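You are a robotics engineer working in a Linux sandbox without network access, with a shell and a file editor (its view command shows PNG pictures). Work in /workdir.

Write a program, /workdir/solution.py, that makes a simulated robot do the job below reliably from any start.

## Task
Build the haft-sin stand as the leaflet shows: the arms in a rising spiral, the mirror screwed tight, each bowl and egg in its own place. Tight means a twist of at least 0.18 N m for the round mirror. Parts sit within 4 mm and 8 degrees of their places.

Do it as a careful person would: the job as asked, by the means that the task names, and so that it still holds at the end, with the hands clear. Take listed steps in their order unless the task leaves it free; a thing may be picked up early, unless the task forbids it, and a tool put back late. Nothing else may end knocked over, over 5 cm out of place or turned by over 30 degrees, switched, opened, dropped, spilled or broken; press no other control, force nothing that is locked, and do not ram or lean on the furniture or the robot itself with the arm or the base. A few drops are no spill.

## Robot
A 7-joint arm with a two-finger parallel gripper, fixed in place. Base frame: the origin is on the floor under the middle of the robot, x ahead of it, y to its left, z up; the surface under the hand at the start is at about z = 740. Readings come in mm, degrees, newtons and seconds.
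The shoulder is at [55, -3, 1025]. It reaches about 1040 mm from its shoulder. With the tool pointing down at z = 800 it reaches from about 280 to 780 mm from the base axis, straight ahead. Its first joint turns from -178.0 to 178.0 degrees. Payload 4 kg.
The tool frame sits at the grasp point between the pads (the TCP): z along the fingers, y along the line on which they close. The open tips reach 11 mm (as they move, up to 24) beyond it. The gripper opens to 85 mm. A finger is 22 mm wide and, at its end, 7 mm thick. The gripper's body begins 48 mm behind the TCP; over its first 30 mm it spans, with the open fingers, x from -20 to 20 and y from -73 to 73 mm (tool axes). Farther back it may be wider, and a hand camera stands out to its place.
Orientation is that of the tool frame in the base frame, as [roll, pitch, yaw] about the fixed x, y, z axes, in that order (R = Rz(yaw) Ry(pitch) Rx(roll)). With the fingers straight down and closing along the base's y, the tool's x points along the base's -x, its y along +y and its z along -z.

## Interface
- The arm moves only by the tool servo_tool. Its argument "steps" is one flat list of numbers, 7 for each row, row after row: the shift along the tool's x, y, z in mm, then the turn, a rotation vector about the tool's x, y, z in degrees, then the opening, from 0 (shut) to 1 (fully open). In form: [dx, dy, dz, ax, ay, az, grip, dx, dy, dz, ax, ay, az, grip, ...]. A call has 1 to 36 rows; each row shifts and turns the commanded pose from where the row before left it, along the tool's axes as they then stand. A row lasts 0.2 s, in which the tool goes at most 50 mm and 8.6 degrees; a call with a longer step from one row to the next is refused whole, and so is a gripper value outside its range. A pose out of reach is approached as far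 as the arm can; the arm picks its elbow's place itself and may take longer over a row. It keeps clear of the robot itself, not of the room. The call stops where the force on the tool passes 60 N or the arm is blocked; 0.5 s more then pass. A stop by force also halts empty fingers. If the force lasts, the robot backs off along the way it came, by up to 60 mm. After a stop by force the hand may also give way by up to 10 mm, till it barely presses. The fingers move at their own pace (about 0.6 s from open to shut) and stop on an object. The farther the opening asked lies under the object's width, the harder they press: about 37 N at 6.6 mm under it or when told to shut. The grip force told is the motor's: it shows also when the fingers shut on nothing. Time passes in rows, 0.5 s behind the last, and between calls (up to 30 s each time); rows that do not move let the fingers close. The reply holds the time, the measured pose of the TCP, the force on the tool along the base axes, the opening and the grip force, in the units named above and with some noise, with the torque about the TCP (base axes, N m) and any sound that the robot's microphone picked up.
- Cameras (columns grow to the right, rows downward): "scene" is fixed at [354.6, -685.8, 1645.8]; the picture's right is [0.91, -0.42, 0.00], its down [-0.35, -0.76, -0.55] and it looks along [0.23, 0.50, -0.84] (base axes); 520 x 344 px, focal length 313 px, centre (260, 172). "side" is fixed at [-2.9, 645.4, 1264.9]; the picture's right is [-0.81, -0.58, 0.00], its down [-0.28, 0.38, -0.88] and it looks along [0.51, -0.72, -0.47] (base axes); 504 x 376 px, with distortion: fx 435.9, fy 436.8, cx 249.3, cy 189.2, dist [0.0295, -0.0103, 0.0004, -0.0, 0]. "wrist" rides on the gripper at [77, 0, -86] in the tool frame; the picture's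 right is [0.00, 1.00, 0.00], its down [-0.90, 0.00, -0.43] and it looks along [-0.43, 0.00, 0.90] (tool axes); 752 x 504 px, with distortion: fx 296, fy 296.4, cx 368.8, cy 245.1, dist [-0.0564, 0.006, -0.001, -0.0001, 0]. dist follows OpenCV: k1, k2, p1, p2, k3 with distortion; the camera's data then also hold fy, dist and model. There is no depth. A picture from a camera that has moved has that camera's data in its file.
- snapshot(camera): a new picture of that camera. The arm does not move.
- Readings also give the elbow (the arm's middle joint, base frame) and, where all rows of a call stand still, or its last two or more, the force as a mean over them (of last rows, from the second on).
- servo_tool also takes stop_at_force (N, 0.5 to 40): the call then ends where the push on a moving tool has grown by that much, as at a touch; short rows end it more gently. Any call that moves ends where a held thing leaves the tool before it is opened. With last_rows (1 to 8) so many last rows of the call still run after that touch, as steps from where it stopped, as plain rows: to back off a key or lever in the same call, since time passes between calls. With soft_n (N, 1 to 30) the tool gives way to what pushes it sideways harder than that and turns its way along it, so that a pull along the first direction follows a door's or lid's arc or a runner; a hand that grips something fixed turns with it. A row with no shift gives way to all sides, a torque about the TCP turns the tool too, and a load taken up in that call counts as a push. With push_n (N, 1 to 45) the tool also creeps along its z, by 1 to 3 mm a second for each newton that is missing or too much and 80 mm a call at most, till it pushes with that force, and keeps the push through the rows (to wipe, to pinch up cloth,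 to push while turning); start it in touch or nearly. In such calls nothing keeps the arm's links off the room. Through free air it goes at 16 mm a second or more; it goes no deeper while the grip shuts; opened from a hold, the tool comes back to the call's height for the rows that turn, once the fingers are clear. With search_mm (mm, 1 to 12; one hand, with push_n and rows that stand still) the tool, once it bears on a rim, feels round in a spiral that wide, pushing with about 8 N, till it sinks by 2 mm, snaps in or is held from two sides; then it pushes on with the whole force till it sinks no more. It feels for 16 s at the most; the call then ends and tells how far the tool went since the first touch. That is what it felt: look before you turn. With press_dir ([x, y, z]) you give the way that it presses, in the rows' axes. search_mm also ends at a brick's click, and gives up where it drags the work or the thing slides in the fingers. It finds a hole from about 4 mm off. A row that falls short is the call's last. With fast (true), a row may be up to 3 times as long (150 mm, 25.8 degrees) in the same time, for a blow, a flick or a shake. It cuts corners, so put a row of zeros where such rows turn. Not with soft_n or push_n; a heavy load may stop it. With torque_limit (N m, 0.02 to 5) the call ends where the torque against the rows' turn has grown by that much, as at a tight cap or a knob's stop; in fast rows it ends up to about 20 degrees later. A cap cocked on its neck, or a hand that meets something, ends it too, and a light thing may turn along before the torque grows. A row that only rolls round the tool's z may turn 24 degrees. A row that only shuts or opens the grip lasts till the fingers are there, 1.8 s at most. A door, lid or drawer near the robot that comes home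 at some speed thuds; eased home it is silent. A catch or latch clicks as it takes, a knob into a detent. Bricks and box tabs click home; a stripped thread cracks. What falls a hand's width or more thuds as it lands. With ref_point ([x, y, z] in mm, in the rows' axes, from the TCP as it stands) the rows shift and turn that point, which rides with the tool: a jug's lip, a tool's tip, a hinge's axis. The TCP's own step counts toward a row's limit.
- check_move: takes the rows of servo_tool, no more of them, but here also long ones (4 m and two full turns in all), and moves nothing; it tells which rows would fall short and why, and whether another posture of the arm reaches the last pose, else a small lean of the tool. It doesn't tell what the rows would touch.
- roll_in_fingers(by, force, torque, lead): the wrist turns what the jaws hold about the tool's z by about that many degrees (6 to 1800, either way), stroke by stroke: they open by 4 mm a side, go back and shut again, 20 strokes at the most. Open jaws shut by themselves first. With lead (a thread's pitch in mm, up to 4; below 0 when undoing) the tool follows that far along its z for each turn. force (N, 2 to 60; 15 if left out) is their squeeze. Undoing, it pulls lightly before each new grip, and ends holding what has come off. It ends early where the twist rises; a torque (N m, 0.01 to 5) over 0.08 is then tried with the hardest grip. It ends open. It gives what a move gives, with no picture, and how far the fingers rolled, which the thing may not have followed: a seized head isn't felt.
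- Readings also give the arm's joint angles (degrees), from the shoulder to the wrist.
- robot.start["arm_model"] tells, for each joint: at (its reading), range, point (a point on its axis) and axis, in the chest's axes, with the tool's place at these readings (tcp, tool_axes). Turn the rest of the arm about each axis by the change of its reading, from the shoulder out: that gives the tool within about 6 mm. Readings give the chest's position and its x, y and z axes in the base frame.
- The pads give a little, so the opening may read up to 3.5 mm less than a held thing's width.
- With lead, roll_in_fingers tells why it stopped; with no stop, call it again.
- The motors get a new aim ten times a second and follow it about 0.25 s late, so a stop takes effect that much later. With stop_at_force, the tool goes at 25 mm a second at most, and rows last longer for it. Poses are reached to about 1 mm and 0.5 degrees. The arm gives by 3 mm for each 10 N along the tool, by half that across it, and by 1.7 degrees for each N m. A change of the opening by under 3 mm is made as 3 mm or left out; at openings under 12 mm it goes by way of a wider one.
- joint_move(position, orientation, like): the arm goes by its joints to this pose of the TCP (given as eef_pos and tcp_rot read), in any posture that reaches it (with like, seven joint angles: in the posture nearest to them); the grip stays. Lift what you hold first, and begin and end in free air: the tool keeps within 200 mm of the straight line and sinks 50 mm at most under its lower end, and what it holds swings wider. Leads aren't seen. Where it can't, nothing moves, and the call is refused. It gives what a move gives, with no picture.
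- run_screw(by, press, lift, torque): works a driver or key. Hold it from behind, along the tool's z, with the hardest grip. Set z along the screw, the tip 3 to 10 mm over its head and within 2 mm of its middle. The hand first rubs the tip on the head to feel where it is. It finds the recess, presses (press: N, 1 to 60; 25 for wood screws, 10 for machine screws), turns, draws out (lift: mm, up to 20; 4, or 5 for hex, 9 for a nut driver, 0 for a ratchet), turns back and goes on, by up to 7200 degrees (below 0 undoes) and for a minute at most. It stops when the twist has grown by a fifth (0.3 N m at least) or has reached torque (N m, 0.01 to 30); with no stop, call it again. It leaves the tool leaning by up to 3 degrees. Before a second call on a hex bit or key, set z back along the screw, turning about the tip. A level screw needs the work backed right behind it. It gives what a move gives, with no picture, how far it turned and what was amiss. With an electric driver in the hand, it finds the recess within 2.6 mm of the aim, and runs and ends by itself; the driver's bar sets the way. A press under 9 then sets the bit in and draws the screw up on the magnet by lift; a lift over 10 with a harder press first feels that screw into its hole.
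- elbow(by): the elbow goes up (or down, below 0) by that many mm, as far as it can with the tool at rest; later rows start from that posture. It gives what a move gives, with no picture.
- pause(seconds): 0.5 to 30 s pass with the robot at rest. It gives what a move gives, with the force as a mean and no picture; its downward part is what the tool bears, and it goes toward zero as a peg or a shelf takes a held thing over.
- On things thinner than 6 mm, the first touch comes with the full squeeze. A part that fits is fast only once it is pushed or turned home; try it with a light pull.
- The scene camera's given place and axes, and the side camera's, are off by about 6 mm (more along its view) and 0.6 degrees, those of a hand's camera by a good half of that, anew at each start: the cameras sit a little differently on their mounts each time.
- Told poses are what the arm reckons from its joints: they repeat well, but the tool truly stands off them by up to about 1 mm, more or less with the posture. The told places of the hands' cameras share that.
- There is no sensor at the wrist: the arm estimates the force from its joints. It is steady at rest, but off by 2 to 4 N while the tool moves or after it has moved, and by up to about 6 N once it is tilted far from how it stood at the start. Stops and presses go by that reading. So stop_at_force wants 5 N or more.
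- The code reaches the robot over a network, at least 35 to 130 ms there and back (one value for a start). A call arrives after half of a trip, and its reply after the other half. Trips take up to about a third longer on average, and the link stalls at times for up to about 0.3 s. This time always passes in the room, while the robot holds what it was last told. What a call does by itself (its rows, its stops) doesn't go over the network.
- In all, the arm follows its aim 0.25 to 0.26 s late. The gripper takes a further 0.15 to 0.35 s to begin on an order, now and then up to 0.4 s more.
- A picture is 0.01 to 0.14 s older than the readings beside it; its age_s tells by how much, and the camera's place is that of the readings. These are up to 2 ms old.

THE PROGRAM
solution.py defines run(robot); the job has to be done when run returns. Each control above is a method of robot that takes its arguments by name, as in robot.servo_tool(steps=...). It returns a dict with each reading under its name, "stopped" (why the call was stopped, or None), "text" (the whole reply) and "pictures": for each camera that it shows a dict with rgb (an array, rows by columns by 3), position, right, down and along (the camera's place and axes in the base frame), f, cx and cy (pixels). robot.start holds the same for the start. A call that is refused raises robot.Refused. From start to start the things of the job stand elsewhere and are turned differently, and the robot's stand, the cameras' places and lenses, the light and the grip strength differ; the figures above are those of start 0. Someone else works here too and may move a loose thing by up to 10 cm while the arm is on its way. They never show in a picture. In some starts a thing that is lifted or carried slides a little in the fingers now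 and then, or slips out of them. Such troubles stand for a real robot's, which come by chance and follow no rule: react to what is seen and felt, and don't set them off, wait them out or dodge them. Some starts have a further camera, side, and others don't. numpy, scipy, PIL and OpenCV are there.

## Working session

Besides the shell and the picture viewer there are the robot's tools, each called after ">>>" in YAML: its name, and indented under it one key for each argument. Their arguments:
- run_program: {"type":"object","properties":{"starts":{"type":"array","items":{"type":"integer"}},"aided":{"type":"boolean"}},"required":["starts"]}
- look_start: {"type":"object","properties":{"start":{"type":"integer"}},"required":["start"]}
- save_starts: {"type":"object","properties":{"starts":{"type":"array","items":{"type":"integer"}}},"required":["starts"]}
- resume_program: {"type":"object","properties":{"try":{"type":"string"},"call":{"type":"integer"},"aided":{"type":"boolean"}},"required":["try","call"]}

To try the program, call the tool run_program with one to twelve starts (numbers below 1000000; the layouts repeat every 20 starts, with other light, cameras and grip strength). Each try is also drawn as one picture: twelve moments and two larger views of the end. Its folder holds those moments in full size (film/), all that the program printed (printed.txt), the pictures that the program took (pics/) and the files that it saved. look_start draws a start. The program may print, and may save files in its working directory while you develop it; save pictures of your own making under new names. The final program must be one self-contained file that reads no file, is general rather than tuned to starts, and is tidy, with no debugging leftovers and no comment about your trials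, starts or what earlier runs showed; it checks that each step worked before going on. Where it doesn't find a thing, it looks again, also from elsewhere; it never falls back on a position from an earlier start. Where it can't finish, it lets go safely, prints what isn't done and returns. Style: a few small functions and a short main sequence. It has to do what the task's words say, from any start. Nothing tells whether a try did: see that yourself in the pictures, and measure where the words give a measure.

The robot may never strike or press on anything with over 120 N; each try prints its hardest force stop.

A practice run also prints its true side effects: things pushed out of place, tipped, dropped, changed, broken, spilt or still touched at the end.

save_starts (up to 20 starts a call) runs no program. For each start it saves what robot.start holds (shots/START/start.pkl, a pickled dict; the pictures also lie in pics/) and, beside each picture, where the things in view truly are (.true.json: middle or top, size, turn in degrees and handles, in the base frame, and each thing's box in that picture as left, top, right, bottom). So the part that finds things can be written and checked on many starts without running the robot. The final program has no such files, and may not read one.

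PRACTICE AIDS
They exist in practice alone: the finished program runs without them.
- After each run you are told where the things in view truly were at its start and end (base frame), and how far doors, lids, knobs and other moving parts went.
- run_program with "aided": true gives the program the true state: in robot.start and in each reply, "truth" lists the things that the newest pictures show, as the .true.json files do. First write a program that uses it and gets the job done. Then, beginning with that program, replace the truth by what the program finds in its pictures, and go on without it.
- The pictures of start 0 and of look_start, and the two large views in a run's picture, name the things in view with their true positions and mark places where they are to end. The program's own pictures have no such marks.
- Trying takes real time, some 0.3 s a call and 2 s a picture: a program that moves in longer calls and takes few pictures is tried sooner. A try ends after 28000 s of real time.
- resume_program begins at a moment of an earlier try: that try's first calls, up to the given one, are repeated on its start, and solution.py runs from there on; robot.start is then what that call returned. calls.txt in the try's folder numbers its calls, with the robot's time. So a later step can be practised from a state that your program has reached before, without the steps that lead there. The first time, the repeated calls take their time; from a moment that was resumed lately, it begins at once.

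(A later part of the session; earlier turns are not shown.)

```bash
cd /workdir/dev/src; cat a_geometry.py b_hand.py c_parts.py
```

```text
"""Builds the haft-sin stand: seven arms in a spiral, the mirror, seven bowls and four eggs.

Everything is found with the wrist camera, by fitting the outlines of the parts to its pictures.
Lengths are in mm and angles in degrees. A pose is a 4 x 4 matrix; a part's origin is at its foot.
"""
import warnings
from contextlib import suppress
from dataclasses import dataclass
from functools import lru_cache
from itertools import cycle, islice, product

import cv2
import numpy as np
from numpy.linalg import inv, norm
from scipy.ndimage import maximum_filter
from scipy.optimize import least_squares, linear_sum_assignment
from scipy.spatial.transform import Rotation

# The leaflet: the bowls from the lowest arm up, and each egg's hole across the front of the base.
BOWLS = ["sprouts", "samanu", "senjed", "garlic", "apple", "sumac", "coins"]
EGG_HOLES = {"yellow egg": -23, "blue egg": 23, "red egg": -69, "pink egg": 69}
COLOURS = {"sprouts": (10, -15, 14), "samanu": (31, 1, 13), "senjed": (26, 23, 28), "garlic": (48, -2, 3),
           "apple": (25, 37, 26), "sumac": (18, 18, -2), "coins": (32, 0, 38), "yellow egg": (45, -5, 55),
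           "blue egg": (21, 17, -46), "red egg": (22, 40, 23), "pink egg": (39, 26, -6)}  # 0.6 L, a, b

TABLE, TRAY, SLAB, TRANSIT = 740.0, 746.0, 762.0, 1010.0  # heights
ROUNDS = 12  # of looking at everything and working on from there
UP = np.array([0.0, 0.0, 1.0])


class Trouble(Exception):
    """A step did not work."""


# ---------------------------------------------------------------- geometry

def unit(deg):
    a = np.radians(deg)
    return np.stack([np.cos(a), np.sin(a), 0 * a], -1)


def wrap(deg):
    return (deg + 180) % 360 - 180


def heading(v):
    return np.degrees(np.arctan2(v[1], v[0]))


def tilt(pose):
    return np.degrees(np.arccos(np.clip(pose[2, 2], -1, 1)))


def turn(axes, deg):
    return Rotation.from_euler(axes, deg, degrees=True).as_matrix()


def angles_of(rotation, axes):
    with warnings.catch_warnings():
        warnings.simplefilter("ignore")  # in gimbal lock any of the equal answers will do
        return Rotation.from_matrix(rotation).as_euler(axes, degrees=True)


def frame(position, rotation=np.eye(3)):
    pose = np.eye(4)
    pose[:3, :3], pose[:3, 3] = rotation, position
    return pose


def upright(x, y, z, yaw=0.0):
    return frame([x, y, z], turn("z", yaw))


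def lifted(pose, height):
    return frame(height * UP) @ pose


def nudge(change):
    """The pose for a shift and a rotation vector."""
    return frame(change[:3], Rotation.from_rotvec(change[3:], degrees=True).as_matrix())


def change_between(first, second):
    way = inv(first) @ second
    return np.r_[way[:3, 3], Rotation.from_matrix(way[:3, :3]).as_rotvec(degrees=True)]


def pointing(yaw, lean=0.0):
    """The tool down, with its camera toward yaw and its fingertips swung that way by lean."""
    return turn("xyz", [180, -lean, yaw])


def apply(pose, points):
    return points @ pose[:3, :3].T + pose[:3, 3]


def apart(first, second):
    return norm(first[:3, 3] - second[:3, 3])


def beside(points, solids):
    """The level distances from points to upright cylinders: x, y, radius, top."""
    return np.hypot(points[:, :1] - solids[:, 0], points[:, 1:2] - solids[:, 1]) - solids[:, 2]


def clearance(points, solids):
    """The least distance, up to 15, from the points to the cylinders or the room under them."""
    points = points[points[:, 2] < solids[:, 3].max(initial=0) + 15]
    side, over = beside(points, solids), points[:, 2:] - solids[:, 3]
    outside = np.hypot(np.maximum(side, 0), np.maximum(over, 0))
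    return (outside + np.minimum(np.maximum(side, over), 0)).min(initial=15)


def headroom(points, solids, margin=30):
    """How far the points have to rise to be well over the slab, and over the cylinders within margin."""
    under = np.where(beside(points, solids) < margin, solids[:, 3], 0).max(1, initial=SLAB)
    return max(0, (under + 15 - points[:, 2]).max())


# ---------------------------------------------------------------- the hand

def tip_reach(width):
    """How far the fingertips stand beyond the TCP at this opening."""
    return np.sqrt(57 ** 2 - (width / 2 - 5.2) ** 2) - 32.3


def box(low, high, step):
    axes = [np.linspace(a, b, int(np.ceil((b - a) / step)) + 1) for a, b in zip(low, high)]
    points = np.stack(np.meshgrid(*axes), -1).reshape(-1, 3)
    return points[((points == low) | (points == high)).any(1)]


@lru_cache
def finger_boxes(width):
    g, t = width / 2, tip_reach(width)
    boxes = [box([-11, g, t - 38], [11, g + 7, t], 6), box([-11, g + 7, t - 38], [11, g + 14, t - 6], 8),
             box([-19.5, g, t - 56], [19.5, g + 15, t - 38], 10)]
    for y, z in np.linspace([g + 31, t - 41], [71, -92], 7):
        boxes.append(box([-14, y - 16, z], [14, y, z], 8))
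    return boxes + [b * [1, -1, 1] for b in boxes]


@lru_cache
def hand_points(width):
    """Points on the fingers, the palm, the camera and the wrist, in the tool frame."""
    body = [box([-20, -40, -95], [20, 40, -48], 12), box([-55, -16, -128], [-32, 16, -82], 12),
            box([64, -15, -122], [100, 15, -82], 12), box([38, 0, -125], [64, 0, -105], 10),
            box([40, -47, -170], [82, 47, -128], 20)]
    wrist = [38 * unit(np.arange(0, 360, 20)) - z * UP for z in (92, 110, 140, 180, 230)]
    return np.vstack(finger_boxes(width) + body + wrist)


class Hand:
    """Moves the arm and keeps its last readings."""

    def __init__(self, robot):
        self.robot, self.opening = robot, 85.0
        model = robot.start["arm_model"]
        joints, tcp = np.array(model["point"]), np.array(model["tcp"])
        shoulder = np.r_[joints[0, :2], joints[1, 2]]
        wrist = tcp + np.dot(joints[5] - tcp, model["axis"][6]) * np.array(model["axis"][6])
        self.upper, self.fore, self.wrist = norm(joints[3] - shoulder), norm(wrist - joints[3]), norm(tcp - wrist)
        self.shoulder = shoulder + robot.start["chest position"]
        self.read(robot.start)

    def read(self, reply):
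        self.reply, self.width = reply, reply["grip_width"]
        self.pose = frame(reply["eef_pos"], turn("xyz", reply["tcp_rot"]))
        return not reply["stopped"]

    def polar(self, pose):
        """Radius, azimuth and height about the first joint, then roll, pitch and yaw from the azimuth."""
        v = pose[:3, 3] - self.shoulder
        roll, pitch, yaw = angles_of(pose[:3, :3], "xyz")
        return np.array([norm(v[:2]), heading(v), pose[2, 3], roll % 360, pitch, wrap(yaw - heading(v))])

    def from_polar(self, radius, azimuth, z, roll=180, pitch=0, yaw=0):
        position = self.shoulder * [1, 1, 0] + radius * unit(azimuth) + z * UP
        return frame(position, turn("xyz", [roll, pitch, yaw + azimuth]))

    def posture(self, pose, spare=5.0):
        """Joint angles with the elbow straight up, or None where the pose is out of range."""
        v = pose[:3, 3] - self.wrist * pose[:3, 2] - self.shoulder
        far, a, b = norm(v), self.upper, self.fore
        if not 260 < far < a + b - spare:
            return None
        elbow = np.arccos((far ** 2 - a ** 2 - b ** 2) / (2 * a * b))
        lift = np.arctan2(norm(v[:2]), v[2]) - np.arctan2(b * np.sin(elbow), a + b * np.cos(elbow))
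        forearm = turn("ZY", [heading(v), np.degrees(lift + elbow)])
        roll, bend, spin = angles_of(forearm.T @ pose[:3, :3], "ZYZ")
        angles = [heading(v), np.degrees(lift), 0.0, np.degrees(elbow), -roll, bend, wrap(180 - spin)]
        return [float(a) for a in angles] if bend < 115 - spare and abs(angles[6]) < 173 - spare else None

    def eased(self, pose):
        """The pose, with the wrist tipped toward the robot as far as it takes to reach it."""
        v, reach = pose[:3, 3] - self.shoulder, self.upper + self.fore - 2.5
        for tip in np.arange(0, 50, 0.5):
            rotation = nudge(np.r_[0, 0, 0, tip * unit(heading(v) - 90)])[:3, :3] @ pose[:3, :3]
            if norm(v - self.wrist * rotation[:, 2]) < reach:
                return frame(pose[:3, 3], rotation)
        raise Trouble("a pose is out of reach")

    def servo(self, rows, **options):
        steps = [float(v) for row in rows for v in (*row, self.opening / 85)]
        return self.read(self.robot.servo_tool(steps=steps, **options))

    def slide(self, goal, step=25.0, **options):
        """A straight move to a pose; False if it was stopped on the way."""
        back = self.pose[:3, 3] - goal[:3, 3]
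        swing = change_between(self.eased(frame(back) @ goal), self.pose)
        count = int(np.clip(np.ceil(max(norm(back) / step, norm(swing) / 4)), 1, 36))
        poses = [self.eased(frame(t * back) @ goal) @ nudge(t * swing) for t in np.linspace(1, 0, count + 1)]
        return self.servo([change_between(a, b) for a, b in zip(poses, poses[1:])], **options)

    def expect(self, done):
        if not done:
            raise Trouble(f"a move was stopped ({self.reply['stopped']})")

    def fly(self, pose):
        """One move by the joints, which keeps the elbow up."""
        pose = self.eased(pose)
        angles = angles_of(pose[:3, :3], "xyz").tolist()
        like = self.posture(pose, 1.5)
        try:
            done = self.read(self.robot.joint_move(position=pose[:3, 3].tolist(), orientation=angles, like=like)
                             ) if like else self.slide(pose)
        except self.robot.Refused:
            done = self.slide(pose)
        self.expect(done)

    def route(self, stations, steps):
        """Poses from station to station, at most these steps apart; both are in polar form."""
        points = stations[:1]
        for a, b in zip(stations, stations[1:]):
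            points += list(np.linspace(a, b, int(np.ceil(np.max(abs(b - a) / steps) + 0.99)))[1:])
        return [self.from_polar(*point) for point in points]

    def rise(self, height):
        if self.pose[2, 3] < height - 3:
            self.expect(self.slide(lifted(self.pose, height - self.pose[2, 3]), 15, stop_at_force=20))

    def travel(self, goal, height=TRANSIT):
        """Straight up to this height of the TCP, across, and gently down to the goal."""
        self.rise(height)
        stations = [self.polar(self.pose), self.polar(lifted(goal, max(0, height - goal[2, 3])))]
        if abs(stations[1][5] - stations[0][5]) > 45:
            stations[1:1] = [np.r_[min(p[0], 480), p[1:]] for p in stations]
        for pose in self.route(stations, [150, 25, 120, 20, 25, 70])[1:]:
            self.fly(pose)
        if goal[2, 3] < height:
            self.expect(self.slide(goal, stop_at_force=14))

    def jaws(self, width):
        self.opening = width
        self.servo([[0] * 6])

    def rest(self):
        self.read(self.robot.pause(seconds=0.5))
        return self.reply

    def twist(self, samples):
        """The mean torque about the vertical, at rest."""
        return np.mean([self.rest()["ft_torque"][2] for _ in range(samples)])


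# ---------------------------------------------------------------- the parts

@dataclass(eq=False)
class Shape:
    edges: np.ndarray  # points, normals and, along creases, tangents
    solids: list       # upright cylinders that enclose it: x, y, radius, bottom, top
    circles: list      # level circles by which it is spotted: x, y, z, radius
    turns: range       # the headings at which it looks different
    pinch: tuple = ()  # x and z where the pads touch it, and how far the fingertips go beyond that
    width: float = 0   # its width there
    gap: float = 0     # the opening with which the fingers come and go
    floor: float = TRAY
    gilt: int = 0      # so many of the first points lie on a thin gold line
    discs: tuple = ()  # level discs that hide the edges behind them: z, radius

    def spot(self, pose):
        return apply(pose, np.array(self.circles[0][:3]))

    def lowest(self, pose):
        return apply(pose, self.edges[0])[:, 2].min()


@dataclass(eq=False)
class Part:
    name: str
    shape: Shape
    pose: np.ndarray = None  # None while it is not found
    placed: bool = False

    def on_tray(self):
        return tilt(self.pose) < 7 and abs(self.pose[2, 3] - TRAY) < 2.5

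    def solids(self):
        """Upright cylinders that enclose it as it stands: x, y, radius, top."""
        local = np.array(self.shape.solids, float)
        foot, head = (apply(self.pose, local[:, [0, 1, end]]) for end in (3, 4))
        return np.c_[(foot + head)[:, :2] / 2, local[:, 2] + norm((head - foot)[:, :2], axis=1) / 2,
                     np.maximum(foot, head)[:, 2] + local[:, 2] * norm(self.pose[:2, 2])]


def crease(points, normals=UP):
    """A sharp edge along the points, seen where a face with these normals would be."""
    return np.stack([points, normals + 0 * points, np.gradient(points, axis=0)])


def line(start, end, normal=UP):
    return crease(np.linspace(start, end, int(norm(np.subtract(end, start))) + 1), np.array(normal))


def circle(x, y, z, radius, outward=0, upward=1, gap=None):
    """A level round edge, with a gap for a bar toward that heading."""
    out = unit(np.linspace(0, 360, int(7 * radius)))
    edge = crease([x, y, z] + radius * out, outward * out + upward * UP)
    return edge if gap is None else edge[:, out @ unit(gap) < np.cos(6.5 / radius)]


def polygon(corners, top=True):
    """The edges round a top, or round the foot of upright sides; the corners run anticlockwise."""
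    return [line(a, b, UP if top else np.cross(b - a, UP))[:, 2:-2] for a, b in zip(corners, np.roll(corners, -1, 0))]


def lathe(radii, heights):
    """A smooth surface of revolution."""
    length = np.r_[0, np.cumsum(np.hypot(np.diff(radii), np.diff(heights)))]
    r, z = (np.interp(np.arange(0, length[-1], 0.8), length, v)[:, None, None] for v in (radii, heights))
    out = unit(np.arange(0, 360, 3))
    normals = (np.gradient(z, axis=0) * out - np.gradient(r, axis=0) * UP).reshape(-1, 3)
    points = (r * out + z * UP).reshape(-1, 3)
    return np.stack([points, normals / norm(normals, axis=1, keepdims=True), 0 * points])


def base_shape():
    """The marble slab, with its post at the origin and the holes toward x."""
    circles = [(0, 0, 22, 26)] + [(137, y, 22, 12.5) for y in EGG_HOLES.values()]
    corners = np.array([(-60, -95, 0), (160, -95, 0), (160, 95, 0), (-60, 95, 0)])
    edges = polygon(corners + 22 * UP) + polygon(corners, top=False) + [circle(*c) for c in circles]
    solids = [(0, 0, 24, 22, 36), (0, 0, 11, 36, 133), (0, 0, 3, 133, 147)]
    return Shape(np.hstack(edges), solids, circles[::4], range(0, 360, 3), floor=TABLE)


def arm_shape():
    """A ring arm, with its seven-sided hub at the origin and its ring toward x."""
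    edges = polygon(11.3 * unit((np.arange(7) + 0.5) * 360 / 7) + 14 * UP)
    edges += [circle(82, 0, 14, 18.2), circle(82, 0, 0, 18.2, -1, 0)]
    for z, top in (14, 1), (0, 0):
        edges += [circle(0, 0, z, 17, 1 - top, top, gap=0), circle(82, 0, z, 23.5, 1 - top, top, gap=180)]
        edges += [line((19, y, z), (57, y, z), UP if top else (0, y, 0)) for y in (-5, 5)]
    solids = [(0, 0, 17, 0, 14), (82, 0, 23.5, 0, 14)] + [(x, 0, 5.5, 0, 14) for x in range(20, 60, 6)]
    return Shape(np.hstack(edges), solids, [(82, 0, 14, 21)], range(0, 360, 3), (43, 9, 7.5), 10, 28)


def mirror_shape():
    """The socket, and over it the disc, which faces along y."""
    t = np.radians(np.arange(-90, 91, 10))
    rim = lathe(24 + 3 * np.cos(t), 3 * np.sin(t))[..., [0, 2, 1]]
    rim[0] += 52 * UP
    edges = [rim[:, rim[0, :, 2] > 38], lathe([14, 14], [0, 18]), circle(0, 0, 18, 14), circle(0, 0, 0, 14, 1, 0)]
    solids = [(0, 0, 14, 0, 28)] + [(x, 0, 5, 28, 52 + np.sqrt(28 ** 2 - x ** 2)) for x in range(-24, 25, 6)]
    return Shape(np.hstack(edges), solids, [(0, 0, 18, 14), (0, 0, 52, 25.5)], range(0, 180, 5), (0, 13, 5), 28, 48)


def bowl_shape(top=61, filling=(), discs=()):
    """A bowl, with the edges of what stands out of it."""
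    rim = circle(0, 0, 33.7, 26.8, 1, 1.5)
    wall = lathe([20.5, 23.2, 25.6, 27.3, 28, 28], [7, 10, 14, 19, 24, 32])
    underside = [circle(0, 0, z, radius, 0.6, -1) for z, radius in ((0, 15.5), (8, 16.5), (8, 21.5), (33.5, 28))]
    edges = [rim, circle(0, 0, 33.5, 25.5), circle(0, 0, 33.5, 28, -1, 0), wall, lathe([16.5] * 2, [0, 6]), *underside]
    return Shape(np.hstack([*edges, *filling]), [(0, 0, 28, 0, 34), (0, 0, 22, 34, top)], [(0, 0, 33, 26.8)],
                 range(1), (0, 27, 12), 56, 66, gilt=rim.shape[1], discs=((10, 21), (20, 26), (33, 26), *discs))


def apple_edges():
    t = np.radians(np.arange(-35, 81, 5))
    z = np.cbrt(np.sin(t) * abs(np.sin(t)))
    return lathe(20.7 * np.cos(t) ** (2 / 3) * (1 + 0.06 * z), 46.3 + 17.9 * z)


def egg_shape():
    """An egg on its wooden foot, with the edges of its stripes."""
    t = np.radians(np.arange(45, 181, 5))
    edges = [lathe(17.25 * np.sin(t) * (1 + 0.11 * np.cos(t)), 31.4 - 24 * np.cos(t)), lathe([11, 11], [0, 10]),
             circle(0, 0, 0, 11, 1, -0.35)]
    edges += [circle(0, 0, 37.5, 16.1, 1, 0.27), circle(0, 0, 35.8, 16.5, 1, 0.2), circle(0, 0, 24.5, 17.1, 1, -0.1)]
    solids = [(0, 0, 17.5, 0, 45), (0, 0, 12, 45, 55)]
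    return Shape(np.hstack(edges), solids, [(0, 0, 30, 17.5)], range(1), (0, 29, 13), 35, 44,
                 discs=((20, 14), (29, 16)))


BASE, ARM, MIRROR, BOWL, EGG = base_shape(), arm_shape(), mirror_shape(), bowl_shape(), egg_shape()
FILLED = {"sprouts": bowl_shape(57, [circle(0, 0, 45.2, 24.4, 1, 0.6)], [(45, 23), (55, 24)]),
          "garlic": bowl_shape(60, [circle(0, 0, 45.5, 19.3, -1, 0), circle(0, 0, 34, 19.7, 1, 0)], [(44, 18.5)]),
          "apple": bowl_shape(62, [apple_edges()], [(41, 19.5), (48, 20), (55, 19.5)])}
```

```bash
cd /workdir/dev/src; cat d_vision.py e_scene.py
```

```text
# ---------------------------------------------------------------- seeing

def sample(image, pixels):
    """The image at pixels given as column + 1j * row."""
    at = np.atleast_2d(pixels)
    if not at.size:
        return np.zeros(pixels.shape + image.shape[2:])
    values = cv2.remap(image, at.real.astype(np.float32), at.imag.astype(np.float32), cv2.INTER_LINEAR)
    return values.reshape(pixels.shape + image.shape[2:])


def edge_field(lab):
    """For each pixel the doubled angle of its edge's normal, as a vector that fades where there is no edge."""
    gx, gy = (cv2.Sobel(lab, -1, *order, scale=1 / 8) for order in ((1, 0), (0, 1)))
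    xx, yy, xy = (cv2.GaussianBlur(product.sum(2), (0, 0), 0.7) for product in (gx * gx, gy * gy, gx * gy))
    return np.dstack([xx - yy, 2 * xy]) / (xx + yy + 2.5)[..., None]


class Eye:
    """The wrist camera; mount is how it stands off its told pose."""

    def __init__(self, hand):
        self.hand, self.mount, self.calibrated = hand, np.eye(4), False

    def look(self):
        self.hand.rest()
        picture = self.hand.robot.snapshot(camera="wrist")["pictures"]["wrist"]
        return View(self, picture, self.hand.pose, self.hand.width)


class View:
    """One picture of the wrist camera, with the hand masked out."""

    def __init__(self, eye, picture, tool, width):
        self.eye, self.lens, self.tool = eye, picture, tool
        axes = Rotation.from_matrix(np.array([picture[k] for k in ("right", "down", "along")]).T)
        self.told = frame(picture["position"], axes.as_matrix())
        lab = cv2.cvtColor(np.float32(picture["rgb"]) / 255, cv2.COLOR_RGB2Lab)
        self.lab = cv2.GaussianBlur(lab * np.float32([0.6, 1, 1]), (0, 0), 0.6)
        self.field = edge_field(self.lab)
        self.free = np.zeros(lab.shape[:2], np.uint8)
        self.free[5:-5, 5:-5] = 1
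        for points in finger_boxes(round(width)) + [box([-20, -40, -75], [20, 40, -48], 80)]:
            self.cover(apply(tool, points))
        self.beside_hand = self.free.copy()

    @property
    def pose(self):
        return self.told @ self.eye.mount

    def project(self, points):
        pose, lens = self.pose, self.lens
        q = (points - pose[:3, 3]) @ pose[:3, :3]
        w = (q[..., 0] + 1j * q[..., 1]) / np.maximum(q[..., 2], 0.2 * norm(q, axis=-1))
        k1, k2, p1, p2, k3 = lens.get("dist", [0] * 5)
        rr = abs(w) ** 2
        w = w * (1 + rr * (k1 + rr * (k2 + rr * k3))) + 2 * (p2 + 1j * p1) * rr + (p2 - 1j * p1) * w ** 2
        return lens["f"] * w.real + lens["cx"] - 0.5 + 1j * (lens.get("fy", lens["f"]) * w.imag + lens["cy"] - 0.5)

    def cover(self, points):
        pixels = self.project(points)
        cv2.fillConvexPoly(self.free, cv2.convexHull(np.int32(np.c_[pixels.real, pixels.imag])), 0)

    def behind(self, parts):
        """Masks these parts out, too, and no others."""
        self.free, ring = self.beside_hand.copy(), unit(np.arange(0, 360, 20))
        for part in parts:
            for x, y, radius, *heights in part.shape.solids:
                self.cover(apply(part.pose, np.vstack([[x, y, z] + (radius + 2) * ring for z in heights])))
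        return self

    def outline(self, shape, pose):
        """Which of the shape's points show as edges, with their pixels and their normals in the picture."""
        points, normals, tangents = shape.edges
        eye = apply(inv(pose), self.pose[:3, 3])
        sight = points - eye
        facing = (normals * sight).sum(1) / norm(sight, axis=1)
        sharp = tangents.any(1)
        seen = np.flatnonzero(np.where(sharp, facing < 0, abs(facing) < 0.05))
        for z, radius in shape.discs:
            share = (z - eye[2]) / sight[seen, 2]
            seen = seen[(share > 1) | (norm(eye[:2] + share[:, None] * sight[seen, :2], axis=1) > radius)]
        tangents = np.where(sharp[seen, None], tangents[seen], np.cross(normals[seen], sight[seen]) / 500)
        pixels, ahead = self.project(apply(pose, np.array([points[seen], points[seen] + 0.2 * tangents])))
        keep = np.unique(pixels.real // 2.5 + 1j * (pixels.imag // 2.5), return_index=True)[1]
        keep = keep[sample(self.free, pixels[keep]) > 0]
        return seen[keep], pixels[keep], 1j * np.exp(1j * np.angle(ahead - pixels))[keep]

    def gold(self, pixels, normals, pose):
        """How clearly a thin gold or gleaming line, at the distance of this pose, runs through the pixels."""
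        across = normals * np.clip(550 / apart(pose, self.pose), 1.5, 4)
        middle, left, right = (sample(self.lab, pixels + k * across)[..., ::2] for k in (0, 1, -1))
        return (middle - np.maximum(left, right)).max(-1)

    def match(self, shape, pose, reach):
        """The outline's points, the edges found for them within reach pixels, and their normals."""
        seen, pixels, normals = self.outline(shape, pose)
        offsets = np.arange(-reach - 0.5, reach + 0.51, 0.25)
        across, gilt = normals[:, None], seen < shape.gilt
        profiles = pixels[:, None] + offsets * across
        strength = norm(sample(self.lab, profiles + across / 2) - sample(self.lab, profiles - across / 2), axis=2)
        strength[gilt] = self.gold(profiles[gilt], across[gilt], pose)
        likeliest = (strength * np.exp(-0.5 * (offsets / reach) ** 2)).argmax(1)
        strength = strength * (abs(offsets - offsets[likeliest, None]) < 1.1)
        weight = np.maximum(strength - 0.7 * strength.max(1, keepdims=True), 1e-9)
        shift = weight @ offsets / weight.sum(1)
        keep = (strength.max(1) > 2) & (abs(shift) < reach)
        return shape.edges[0, seen[keep]], (pixels + shift * normals)[keep], normals[keep]


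def edge_scores(views, shape, pose, shifts):
    """For each shift of the pose and each point of the outline, how well an edge follows it: 1 at best."""
    scores = []
    for view in views:
        seen, _, normals = view.outline(shape, pose)
        pixels, gilt = view.project(apply(pose, shape.edges[0, seen]) + shifts[:, None]), seen < shape.gilt
        score = (sample(view.field, pixels) @ [1, -1j] * normals ** 2).real
        if apart(view.pose, pose) < 250:  # from farther off the gold does not show
            score[:, gilt] *= np.clip(0.6 + view.gold(pixels[:, gilt], normals[gilt], pose) / 8, 0.4, 1)
        scores.append(score)
    return np.hstack(scores)


def lattice(span, step=1.5, heights=(0,)):
    steps = np.arange(-span, span + 0.1, step)
    return np.stack(np.meshgrid(steps, steps, heights), -1).reshape(-1, 3)


def support(views, shape, pose):
    """The share of the outline that shows in the pictures: near 0 for chance."""
    scores = edge_scores(views, shape, pose, lattice(0))
    return scores.sum() / (scores.size + 5)


def evidence(views, shape, pose, shifts=lattice(0)):
    """For each shift, how much speaks for the pose. Unlike the support, it does not gain from hidden edges."""
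    return (edge_scores(views, shape, pose, shifts) - 0.3).sum(1)


LEVEL = (10, 10, 0, 0, 0, 10)


def fit(views, shape, pose, play=LEVEL, reaches=(4, 2.5, 1.5), mount=False):
    """The pose that lays the outline on the pictures' edges.

    play: the expected errors along and about the part's axes. With mount, the camera's is fitted too.
    """
    eye, scale = views[0].eye, np.r_[play, mount * np.array([4, 4, 7, 0.4, 0.4, 0.4])]
    scale[5] *= len(shape.turns) > 1
    first_mount, x = eye.mount, np.zeros(np.count_nonzero(scale))

    def posed(x):
        change = np.zeros(12)
        change[scale > 0] = x * scale[scale > 0]
        if mount:
            eye.mount = first_mount @ nudge(change[6:])
        return pose @ nudge(change[:6])

    def misses(x):
        guess = posed(x)
        return np.concatenate([0.5 * x] + [((view.project(apply(guess, points)) - found) / normals).real
                                           for view, (points, found, normals) in zip(views, matches)])

    for reach in reaches:
        matches = [view.match(shape, posed(x), reach) for view in views]
        x = least_squares(misses, x, loss="cauchy", f_scale=reach / 4, xtol=1e-3, ftol=1e-4, max_nfev=15).x
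    return posed(x)


def ranked(scored):
    """Pairs of a support and a pose, the best supported first."""
    return sorted(scored, key=lambda pair: -pair[0])


def best_fit(views, shape, poses, shifts=lattice(0), play=LEVEL, reaches=(4, 2.5, 1.5), starts=1):
    """Fits from the likeliest of these poses and their shifts; gives the support and the pose."""
    scores = np.array([evidence(views, shape, pose, shifts) for pose in poses])
    likeliest = [frame(shifts[scores[i].argmax()]) @ poses[i] for i in np.argsort(-scores.max(1))[:starts]]
    fits = [fit(views, shape, pose, play, reaches[k:]) for pose in likeliest for k in (0, 1)]
    best = max(fits, key=lambda pose: evidence(views, shape, pose)[0])
    return support(views, shape, best), best


def standing_fit(views, shape, spot, centre, span):
    """The support and the pose of a part that stands on its floor, with this spot of it near the centre."""
    poses = [upright(*centre[:2], shape.floor, yaw) @ frame([-spot[0], -spot[1], 0]) for yaw in shape.turns]
    return best_fit(views, shape, poses, lattice(span))


def attitudes(shape):
    """The ways in which a part may have come to lie."""
    if shape is ARM:
        return [turn("ZY", angles) for angles in product(range(0, 360, 6), range(-30, 31, 10))]
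    if shape is MIRROR:
        return [turn("ZX", angles) for angles in product(range(0, 360, 12), (0, 40, 70, 90, 105))]
    return [turn("ZX", [yaw, pitch]) for pitch in range(0, 121 if shape is EGG else 181, 20)
            for yaw in np.arange(0, 360, 360 / (1 + int(17 * np.sin(np.radians(pitch)))))]


def free_fit(views, shape, spot, centre, heights, starts):
    """The support and the pose of a part that lies in any way, with this spot of it near the centre."""
    poses = [frame(centre, rotation) @ frame(-np.array(spot[:3])) for rotation in attitudes(shape)]
    return best_fit(views, shape, poses, lattice(6 if shape is ARM else 15, 3, heights), (8, 8, 8, 12, 12, 8),
                    (6, 4, 2.5, 1.5), starts)


def showing(views, point, count=3):
    """The views that show a point best: unhidden, from near and from above."""
    def cost(view):
        ray = view.pose[:3, 3] - point
        return norm(ray) ** 3 / ray[2] ** 2
    ring = point + 25 * unit(np.arange(0, 360, 60))
    return sorted((v for v in views if sample(v.free, v.project(ring)).all()), key=cost)[:count]


def circle_scores(views, grid, radius):
    """For each point of a level grid, how well the pictures show a circle of this radius around it."""
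    total, weights = np.zeros((*grid.shape[:2], 2)), np.full(grid.shape[:2], 0.1)
    for view in views:
        near = np.ix_(abs(grid[:, 0, 1] - view.pose[1, 3]) < 420, abs(grid[0, :, 0] - view.pose[0, 3]) < 420)
        pixels, ray = view.project(grid[near]), view.pose[:3, 3] - grid[near]
        weight = sample(view.free, pixels) * (ray[..., 2] / norm(ray, axis=2)) ** 4
        total[near] += weight[..., None] * edge_field(sample(view.lab, pixels))
        weights[near] += weight
    field, step = np.float32(total / weights[..., None]), norm(grid[0, 1] - grid[0, 0])
    span = step * np.arange(-radius // step - 3, radius // step + 5)
    w = span + 1j * span[:, None]
    kernel = np.exp(2j * np.angle(w) - 0.5 * ((abs(w) - radius) / 1.5) ** 2)
    return cv2.filter2D(field[..., 0], -1, kernel.real) + cv2.filter2D(field[..., 1], -1, kernel.imag)


def circle_centres(views, heights, radius, count):
    """The likeliest centres of level circles of this radius at these heights."""
    eyes = np.array([view.pose[:2, 3] for view in views])
    xs, ys = (np.arange(low - 420, high + 420, 1.5) for low, high in zip(eyes.min(0), eyes.max(0)))
    score = np.array([circle_scores(views, np.dstack(np.meshgrid(xs, ys, z)), radius) for z in heights])
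    peaks = np.argwhere(score == maximum_filter(score, (3, 15, 15)))
    levels, rows, columns = peaks[np.argsort(-score[tuple(peaks.T)])[:count]].T
    return np.c_[xs[columns], ys[rows], np.take(heights, levels)]


def search(views, shape, count):
    """Poses at which the shape may stand, each with its support, the best first."""
    return ranked(standing_fit(near, shape, spot, centre, 1.5) for spot in shape.circles
                  for centre in circle_centres(views, [shape.floor + spot[2]], spot[3], count)
                  if (near := showing(views, centre)))


def search_anywhere(views, shape):
    """Poses at which the shape may lie, at any height and in any way, the best first."""
    return ranked(free_fit(near, shape, spot, centre, (-7, 0, 7), 1) for spot in shape.circles
                  for centre in circle_centres(views, range(754, 930, 14), spot[3], 40)
                  if len(near := showing(views, centre)) > 1)


def colour(views, pose):
    """The colour of an egg, or of what is in a bowl."""
    spots = apply(pose, np.vstack([r * unit(np.arange(0, 360, 15)) for r in (5, 9, 12)]) + 37 * UP)
    near = showing(views, spots.mean(0)) or views
    return np.median(np.vstack([sample(view.lab, view.project(spots)) for view in near]), 0)


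# ---------------------------------------------------------------- where the parts are

class Scene:
    """Finds the parts and keeps their poses."""

    def __init__(self, hand):
        self.hand, self.eye = hand, Eye(hand)
        self.base, self.mirror = Part("the base", BASE), Part("the mirror", MIRROR)
        self.arms = [Part("an arm", ARM) for _ in BOWLS]
        self.bowls = [Part(name, FILLED.get(name, BOWL)) for name in BOWLS]
        self.eggs = [Part(name, EGG) for name in EGG_HOLES]
        self.parts = [*self.arms, self.mirror, *self.bowls, *self.eggs]
        self.spots = []                            # where arms lay; parts can be set down there
        self.offsets = cycle((0, 7, -14, -7, 14))  # each survey is taken from elsewhere

    def known(self, without=None):
        return [p for p in [self.base, *self.parts] if p.pose is not None and p is not without]

    def solids(self, without, near, within=190):
        solids = np.vstack([p.solids() for p in self.known(without)])
        return solids[norm(solids[:, :2] - near[:2, 3], axis=1) < within]

    def off_slab(self, points):
        """The least distance from these points to the slab."""
        beyond = abs(apply(inv(self.base.pose), points) - [50, 0, 0]) - [110, 95, 22]
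        return norm(np.maximum(beyond, 0), axis=1).min()

    def room(self, part, pose):
        """How far the part would keep from the others at this pose."""
        mine = Part("", part.shape, pose).solids()
        return (beside(mine, self.solids(part, pose)) - mine[:, 2:3]).min(initial=50)

    def place_of(self, part):
        """Where the mirror, a bowl or an egg belongs, in the frame of the base."""
        if part in self.bowls:
            ring = inv(self.base.pose) @ self.arms[self.bowls.index(part)].pose @ frame([82, 0, 5])
            return frame(ring[:3, 3])
        return frame([137, EGG_HOLES[part.name], 12] if part in self.eggs else [0, 0, 133])

    def survey(self):
        """Pictures of the whole table in front of the robot."""
        stations = list(zip(np.linspace(-60, 100, 12) + next(self.offsets), cycle([(460, -20), (600, -15)])))
        views = []
        for azimuth, (radius, pitch) in stations[::1 if self.hand.polar(self.hand.pose)[1] < 20 else -1]:
            self.hand.travel(self.hand.from_polar(radius, azimuth, 1080, pitch=pitch), 1080)
            views.append(self.eye.look())
        return views

    def views_of(self, point, stations):
        """Pictures of a point from stations: the hand's yaw, its lean and its distance."""
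        views = []
        for yaw, lean, distance in stations:
            rotation = pointing(heading(point - self.hand.shoulder) + yaw, lean)
            pose = self.hand.eased(frame(point - rotation @ [30, 0, distance], rotation))
            self.hand.travel(lifted(pose, headroom(apply(pose, hand_points(85)), self.solids(None, pose), 50)))
            views.append(self.eye.look())
        return views

    def move_stand(self, pose):
        for part in self.parts:
            if part.placed:
                part.pose = pose @ inv(self.base.pose) @ part.pose
        self.base.pose = pose

    def calibrate(self, views):
        """Finds the base, and by its outline how the camera sits on the hand; gives the close views."""
        trials = []
        for _, pose in search(views, BASE, 20)[:5]:
            self.eye.mount, near = np.eye(4), showing(views, pose[:3, 3], 4)
            if near:
                pose = fit(near, BASE, pose, reaches=(8, 6, 4, 2.5, 1.5), mount=True)
                trials.append((support(near, BASE, pose), pose, self.eye.mount, near))
        print("D base", np.round([t[0] for t in trials], 2))  #D
        if not trials or ranked(trials)[0][0] < 0.6:
            raise Trouble("the base is not to be seen")
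        _, self.base.pose, self.eye.mount, near = ranked(trials)[0]
        near += self.views_of(apply(self.base.pose, np.array([70, 0, 22])),
                              [(0, 15, 260), (80, 0, 190), (155, 10, 200), (0, 0, 190), (-80, 0, 190),
                               (-155, 10, 300), (-90, 20, 300)])
        self.base.pose = fit(near, BASE, self.base.pose, reaches=(8, 6, 4, 2.5, 1.5, 1.5), mount=True)
        print("D calibrated", xy(self.base.pose), change_between(np.eye(4), self.eye.mount), np.round([support([v], BASE, self.base.pose) for v in near], 2).tolist())  #D
        if min(support([view], BASE, self.base.pose) for view in near[-7:]) < 0.55:
            raise Trouble("the base has moved while it was measured")
        self.eye.calibrated = True
        return near[-7:]

    def check_base(self, view):
        """Measures the base anew, as far as it shows; it has to be about where it was."""
        views = [view.behind(self.known())]
        if len(view.outline(BASE, self.base.pose)[0]) > 60:
            score, pose = best_fit(views, BASE, [self.base.pose], play=(0.08, 0.08, 0, 0, 0, 0.04))
            loose, moved = best_fit(views, BASE, [pose], play=(2, 2, 0, 0, 0, 0.7), reaches=(6, 4, 2.5, 1.5))
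            print("D   base", len(view.outline(BASE, self.base.pose)[0]), round(score, 2), change_between(self.base.pose, pose)[[0, 1, 5]], round(loose, 2), change_between(self.base.pose, moved)[[0, 1, 5]])  #D
            if score < max(0.35, loose - 0.15):
                raise Trouble("the base is not where it was")
            self.move_stand(pose)

    def inspect(self):
        """Measures the base, which has to be about where it was, and what is on it; gives the views."""
        views = self.views_of(apply(self.base.pose, np.array([30, 0, 90])),
                              [(90, 10, 200), (0, 25, 200), (0, 0, 230), (-90, 10, 200)])
        score, pose = best_fit([view.behind(self.known()) for view in views], BASE, [self.base.pose], lattice(4.5))
        print("D inspect", round(score, 2), change_between(self.base.pose, pose)[[0, 1, 5]])  #D
        if score < 0.5:
            raise Trouble("the base is not where it was")
        self.move_stand(pose)
        if all(arm.placed for arm in self.arms):
            for part in [self.mirror] * (not self.mirror.placed) + self.bowls[::-1] + self.eggs:
                if part.pose is None or not part.on_tray():
                    self.check_place(views, part)
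            for arm, bowl in zip(self.arms, self.bowls):
                if bowl.pose is not None and bowl.on_tray():
                    self.measure_arm(views, arm)
        return views

    def from_above(self, views, pose):
        """The views, without what stands higher on the stand than this pose."""
        higher = [p for p in self.parts if p.placed and p.pose[2, 3] > pose[2, 3] + 8]
        return [view.behind(higher) for view in views]

    def measure_arm(self, views, arm):
        """An arm has some play on the post, so its ring may stand a little aside."""
        score, pose = best_fit(self.from_above(views, arm.pose), ARM, [arm.pose], play=(1, 1, 0, 0, 0, 4),
                               reaches=(8, 4, 2.5, 1.5))
        print("D   arm", round(score, 2), change_between(arm.pose, pose))  #D
        if score < 0.3:
            raise Trouble("an arm is not in its place")
        arm.pose = pose

    def check_place(self, views, part):
        """Settles whether a part sits in its place; the mirror may still stand high on its thread."""
        goal = self.base.pose @ self.place_of(part)
        poses = [goal @ upright(0, 0, 0, yaw) for yaw in part.shape.turns]
        play = 2, 2, 3 * (part is self.mirror), 0, 0, 5
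        score, pose = best_fit(self.from_above(views, goal), part.shape, poses, play=play)
        part.placed = score > 0.48 and norm((pose - goal)[:2, 3]) < 3
        print("D   sits", part.name, round(score, 2), change_between(goal, pose)[:3])  #D
        if score > 0.48:
            part.pose = pose

    def behind_post(self, point):
        """How far a point lies toward the leaflet, which stands square to the way the arms lay."""
        axis = [*self.spots, self.base.pose][0][:3, 0]
        return (self.base.pose[:3, 3] - point) @ axis * np.sign(axis @ self.base.pose[:3, 0])

    def may_lie(self, part, pose, slack=12):
        """Whether a stray part could be so: in reach, before the leaflet, on something and not in another part."""
        middle = pose @ frame([part.shape.pinch[0], 0, part.shape.pinch[1]])
        points = apply(inv(self.base.pose) @ pose, part.shape.edges[0])
        gap = (points[:, 2] - 22 * (abs(points[:, :2] - [50, 0]) < [105, 90]).all(1)).min()
        return (self.behind_post(middle[:3, 3]) < 135 and 230 < self.hand.polar(frame(middle[:3, 3]))[0] < 900
                and gap > -slack and (gap < 2 * slack or self.room(part, pose) < 5)
                and clearance(middle[None, :3, 3], self.solids(part, middle)) > 0)

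    def look_closely(self, parts, centre):
        """Which of these parts is the likeliest to lie near this point: the support, the pose and the part."""
        views, fits = self.views_of(centre, [(90, -10, 150), (0, 15, 150), (-90, -10, 150)]), [(0, 0, None, None)]
        for shape, part in {part.shape: part for part in parts}.items():
            score, pose = free_fit(views, shape, shape.circles[0], centre, range(-18, 19, 6), 6)
            standing = standing_fit(views, shape, shape.circles[0], centre, 9)
            print("D   close", part.name, round(score, 2), round(standing[0], 2), shape.spot(pose), round(tilt(pose)), round(shape.lowest(pose)), self.may_lie(part, pose))  #D
            if standing[0] > score - 0.06 and self.may_lie(part, standing[1]):
                score, pose = standing
            if self.may_lie(part, pose):
                fits.append((evidence(views, shape, pose)[0], score, pose, part))
        return ranked(fits)[0][1:]

    def leads(self, views, part, hints):
        """The points at which a stray part may be, the likeliest first."""
        yield from hints
        tried = []
        for score, pose in search_anywhere(views, part.shape):
            centre = part.shape.spot(pose)
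            if score > 0.3 and self.may_lie(part, pose, 24) and all(norm(centre - other) > 15 for other in tried):
                print("D   lead", round(score, 2), centre, round(tilt(pose)))  #D
                tried.append(centre)
                yield centre

    def find_stray(self, views, parts, hints):
        """Looks for one of these parts, wherever and however it may lie."""
        found = [(0.47, None, parts[0])]
        for centre in islice(self.leads(views, parts[0], hints), len(hints) + 4):
            found.append(self.look_closely(parts, centre))
            if found[-1][0] > 0.55:
                break
        _, pose, part = ranked(found)[0]
        part.pose = pose

    def tell_apart(self, views, parts):
        """Gives the bowls, or the eggs, the poses on the trays at which their colours are."""
        parts = [p for p in parts if p.name in COLOURS and (p.pose is None or p.on_tray())]
        poses = [p.pose for p in parts if p.pose is not None]
        if poses:
            misfit = [[norm(colour(views, pose) - COLOURS[p.name]) for pose in poses] for p in parts]
            chosen = dict(zip(*linear_sum_assignment(np.square(misfit))))
            for i, part in enumerate(parts):
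                part.pose = poses[chosen[i]] if i in chosen else None
            print("D", *[f"{parts[i].name} {misfit[i][j]:.0f};" for i, j in chosen.items()])  #D

    def find_standing(self, views, shape, parts):
        """Finds those of these parts, all of one kind, that stand on a tray."""
        for part in parts:
            part.pose = None
        for score, pose in search(views, shape, 30):
            part = next((p for p in parts if p.pose is None), None)
            if part and score > 0.4 and self.room(part, pose) > -4 and self.off_slab(pose[None, :3, 3]) > 0:
                print("D", part.name[-3:], round(score, 2), xy(pose), end="; ")  #D
                part.pose = pose
        print()  #D
        self.tell_apart(views, parts)

    def find_base(self, views):
        """Measures the base where it was, or else where the survey shows it; gives the close views."""
        if not self.eye.calibrated:
            return self.calibrate(views)
        with suppress(Trouble):
            return self.inspect()
        unmoved = support(showing(views, self.base.pose[:3, 3]) or views, BASE, self.base.pose), self.base.pose
        self.move_stand(ranked([unmoved, *search(views, BASE, 20)])[0][1])
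        return self.inspect()

    def find_all(self):
        """Looks for the base and for all loose parts. One that has changed its place is looked at closely."""
        before, views = [part.pose for part in self.known()], self.survey()
        close = [view.behind([]) for view in self.find_base(views)]
        for shape, kind in (ARM, self.arms), (EGG, self.eggs), (BOWL, self.bowls), (MIRROR, [self.mirror]):
            loose = [part for part in kind if not part.placed]
            hints = [shape.spot(part.pose) for part in loose if part.pose is not None and not part.on_tray()]
            if loose:
                self.find_standing(views, shape, loose)
            for part in loose:
                if before and part.pose is not None and min(apart(part.pose, old) for old in before) > 5:
                    hints.insert(0, shape.spot(part.pose))
                    part.pose = None
            if missing := [part for part in loose if part.pose is None]:
                self.find_stray(views + close, missing, hints)
                self.tell_apart(views, loose)
```

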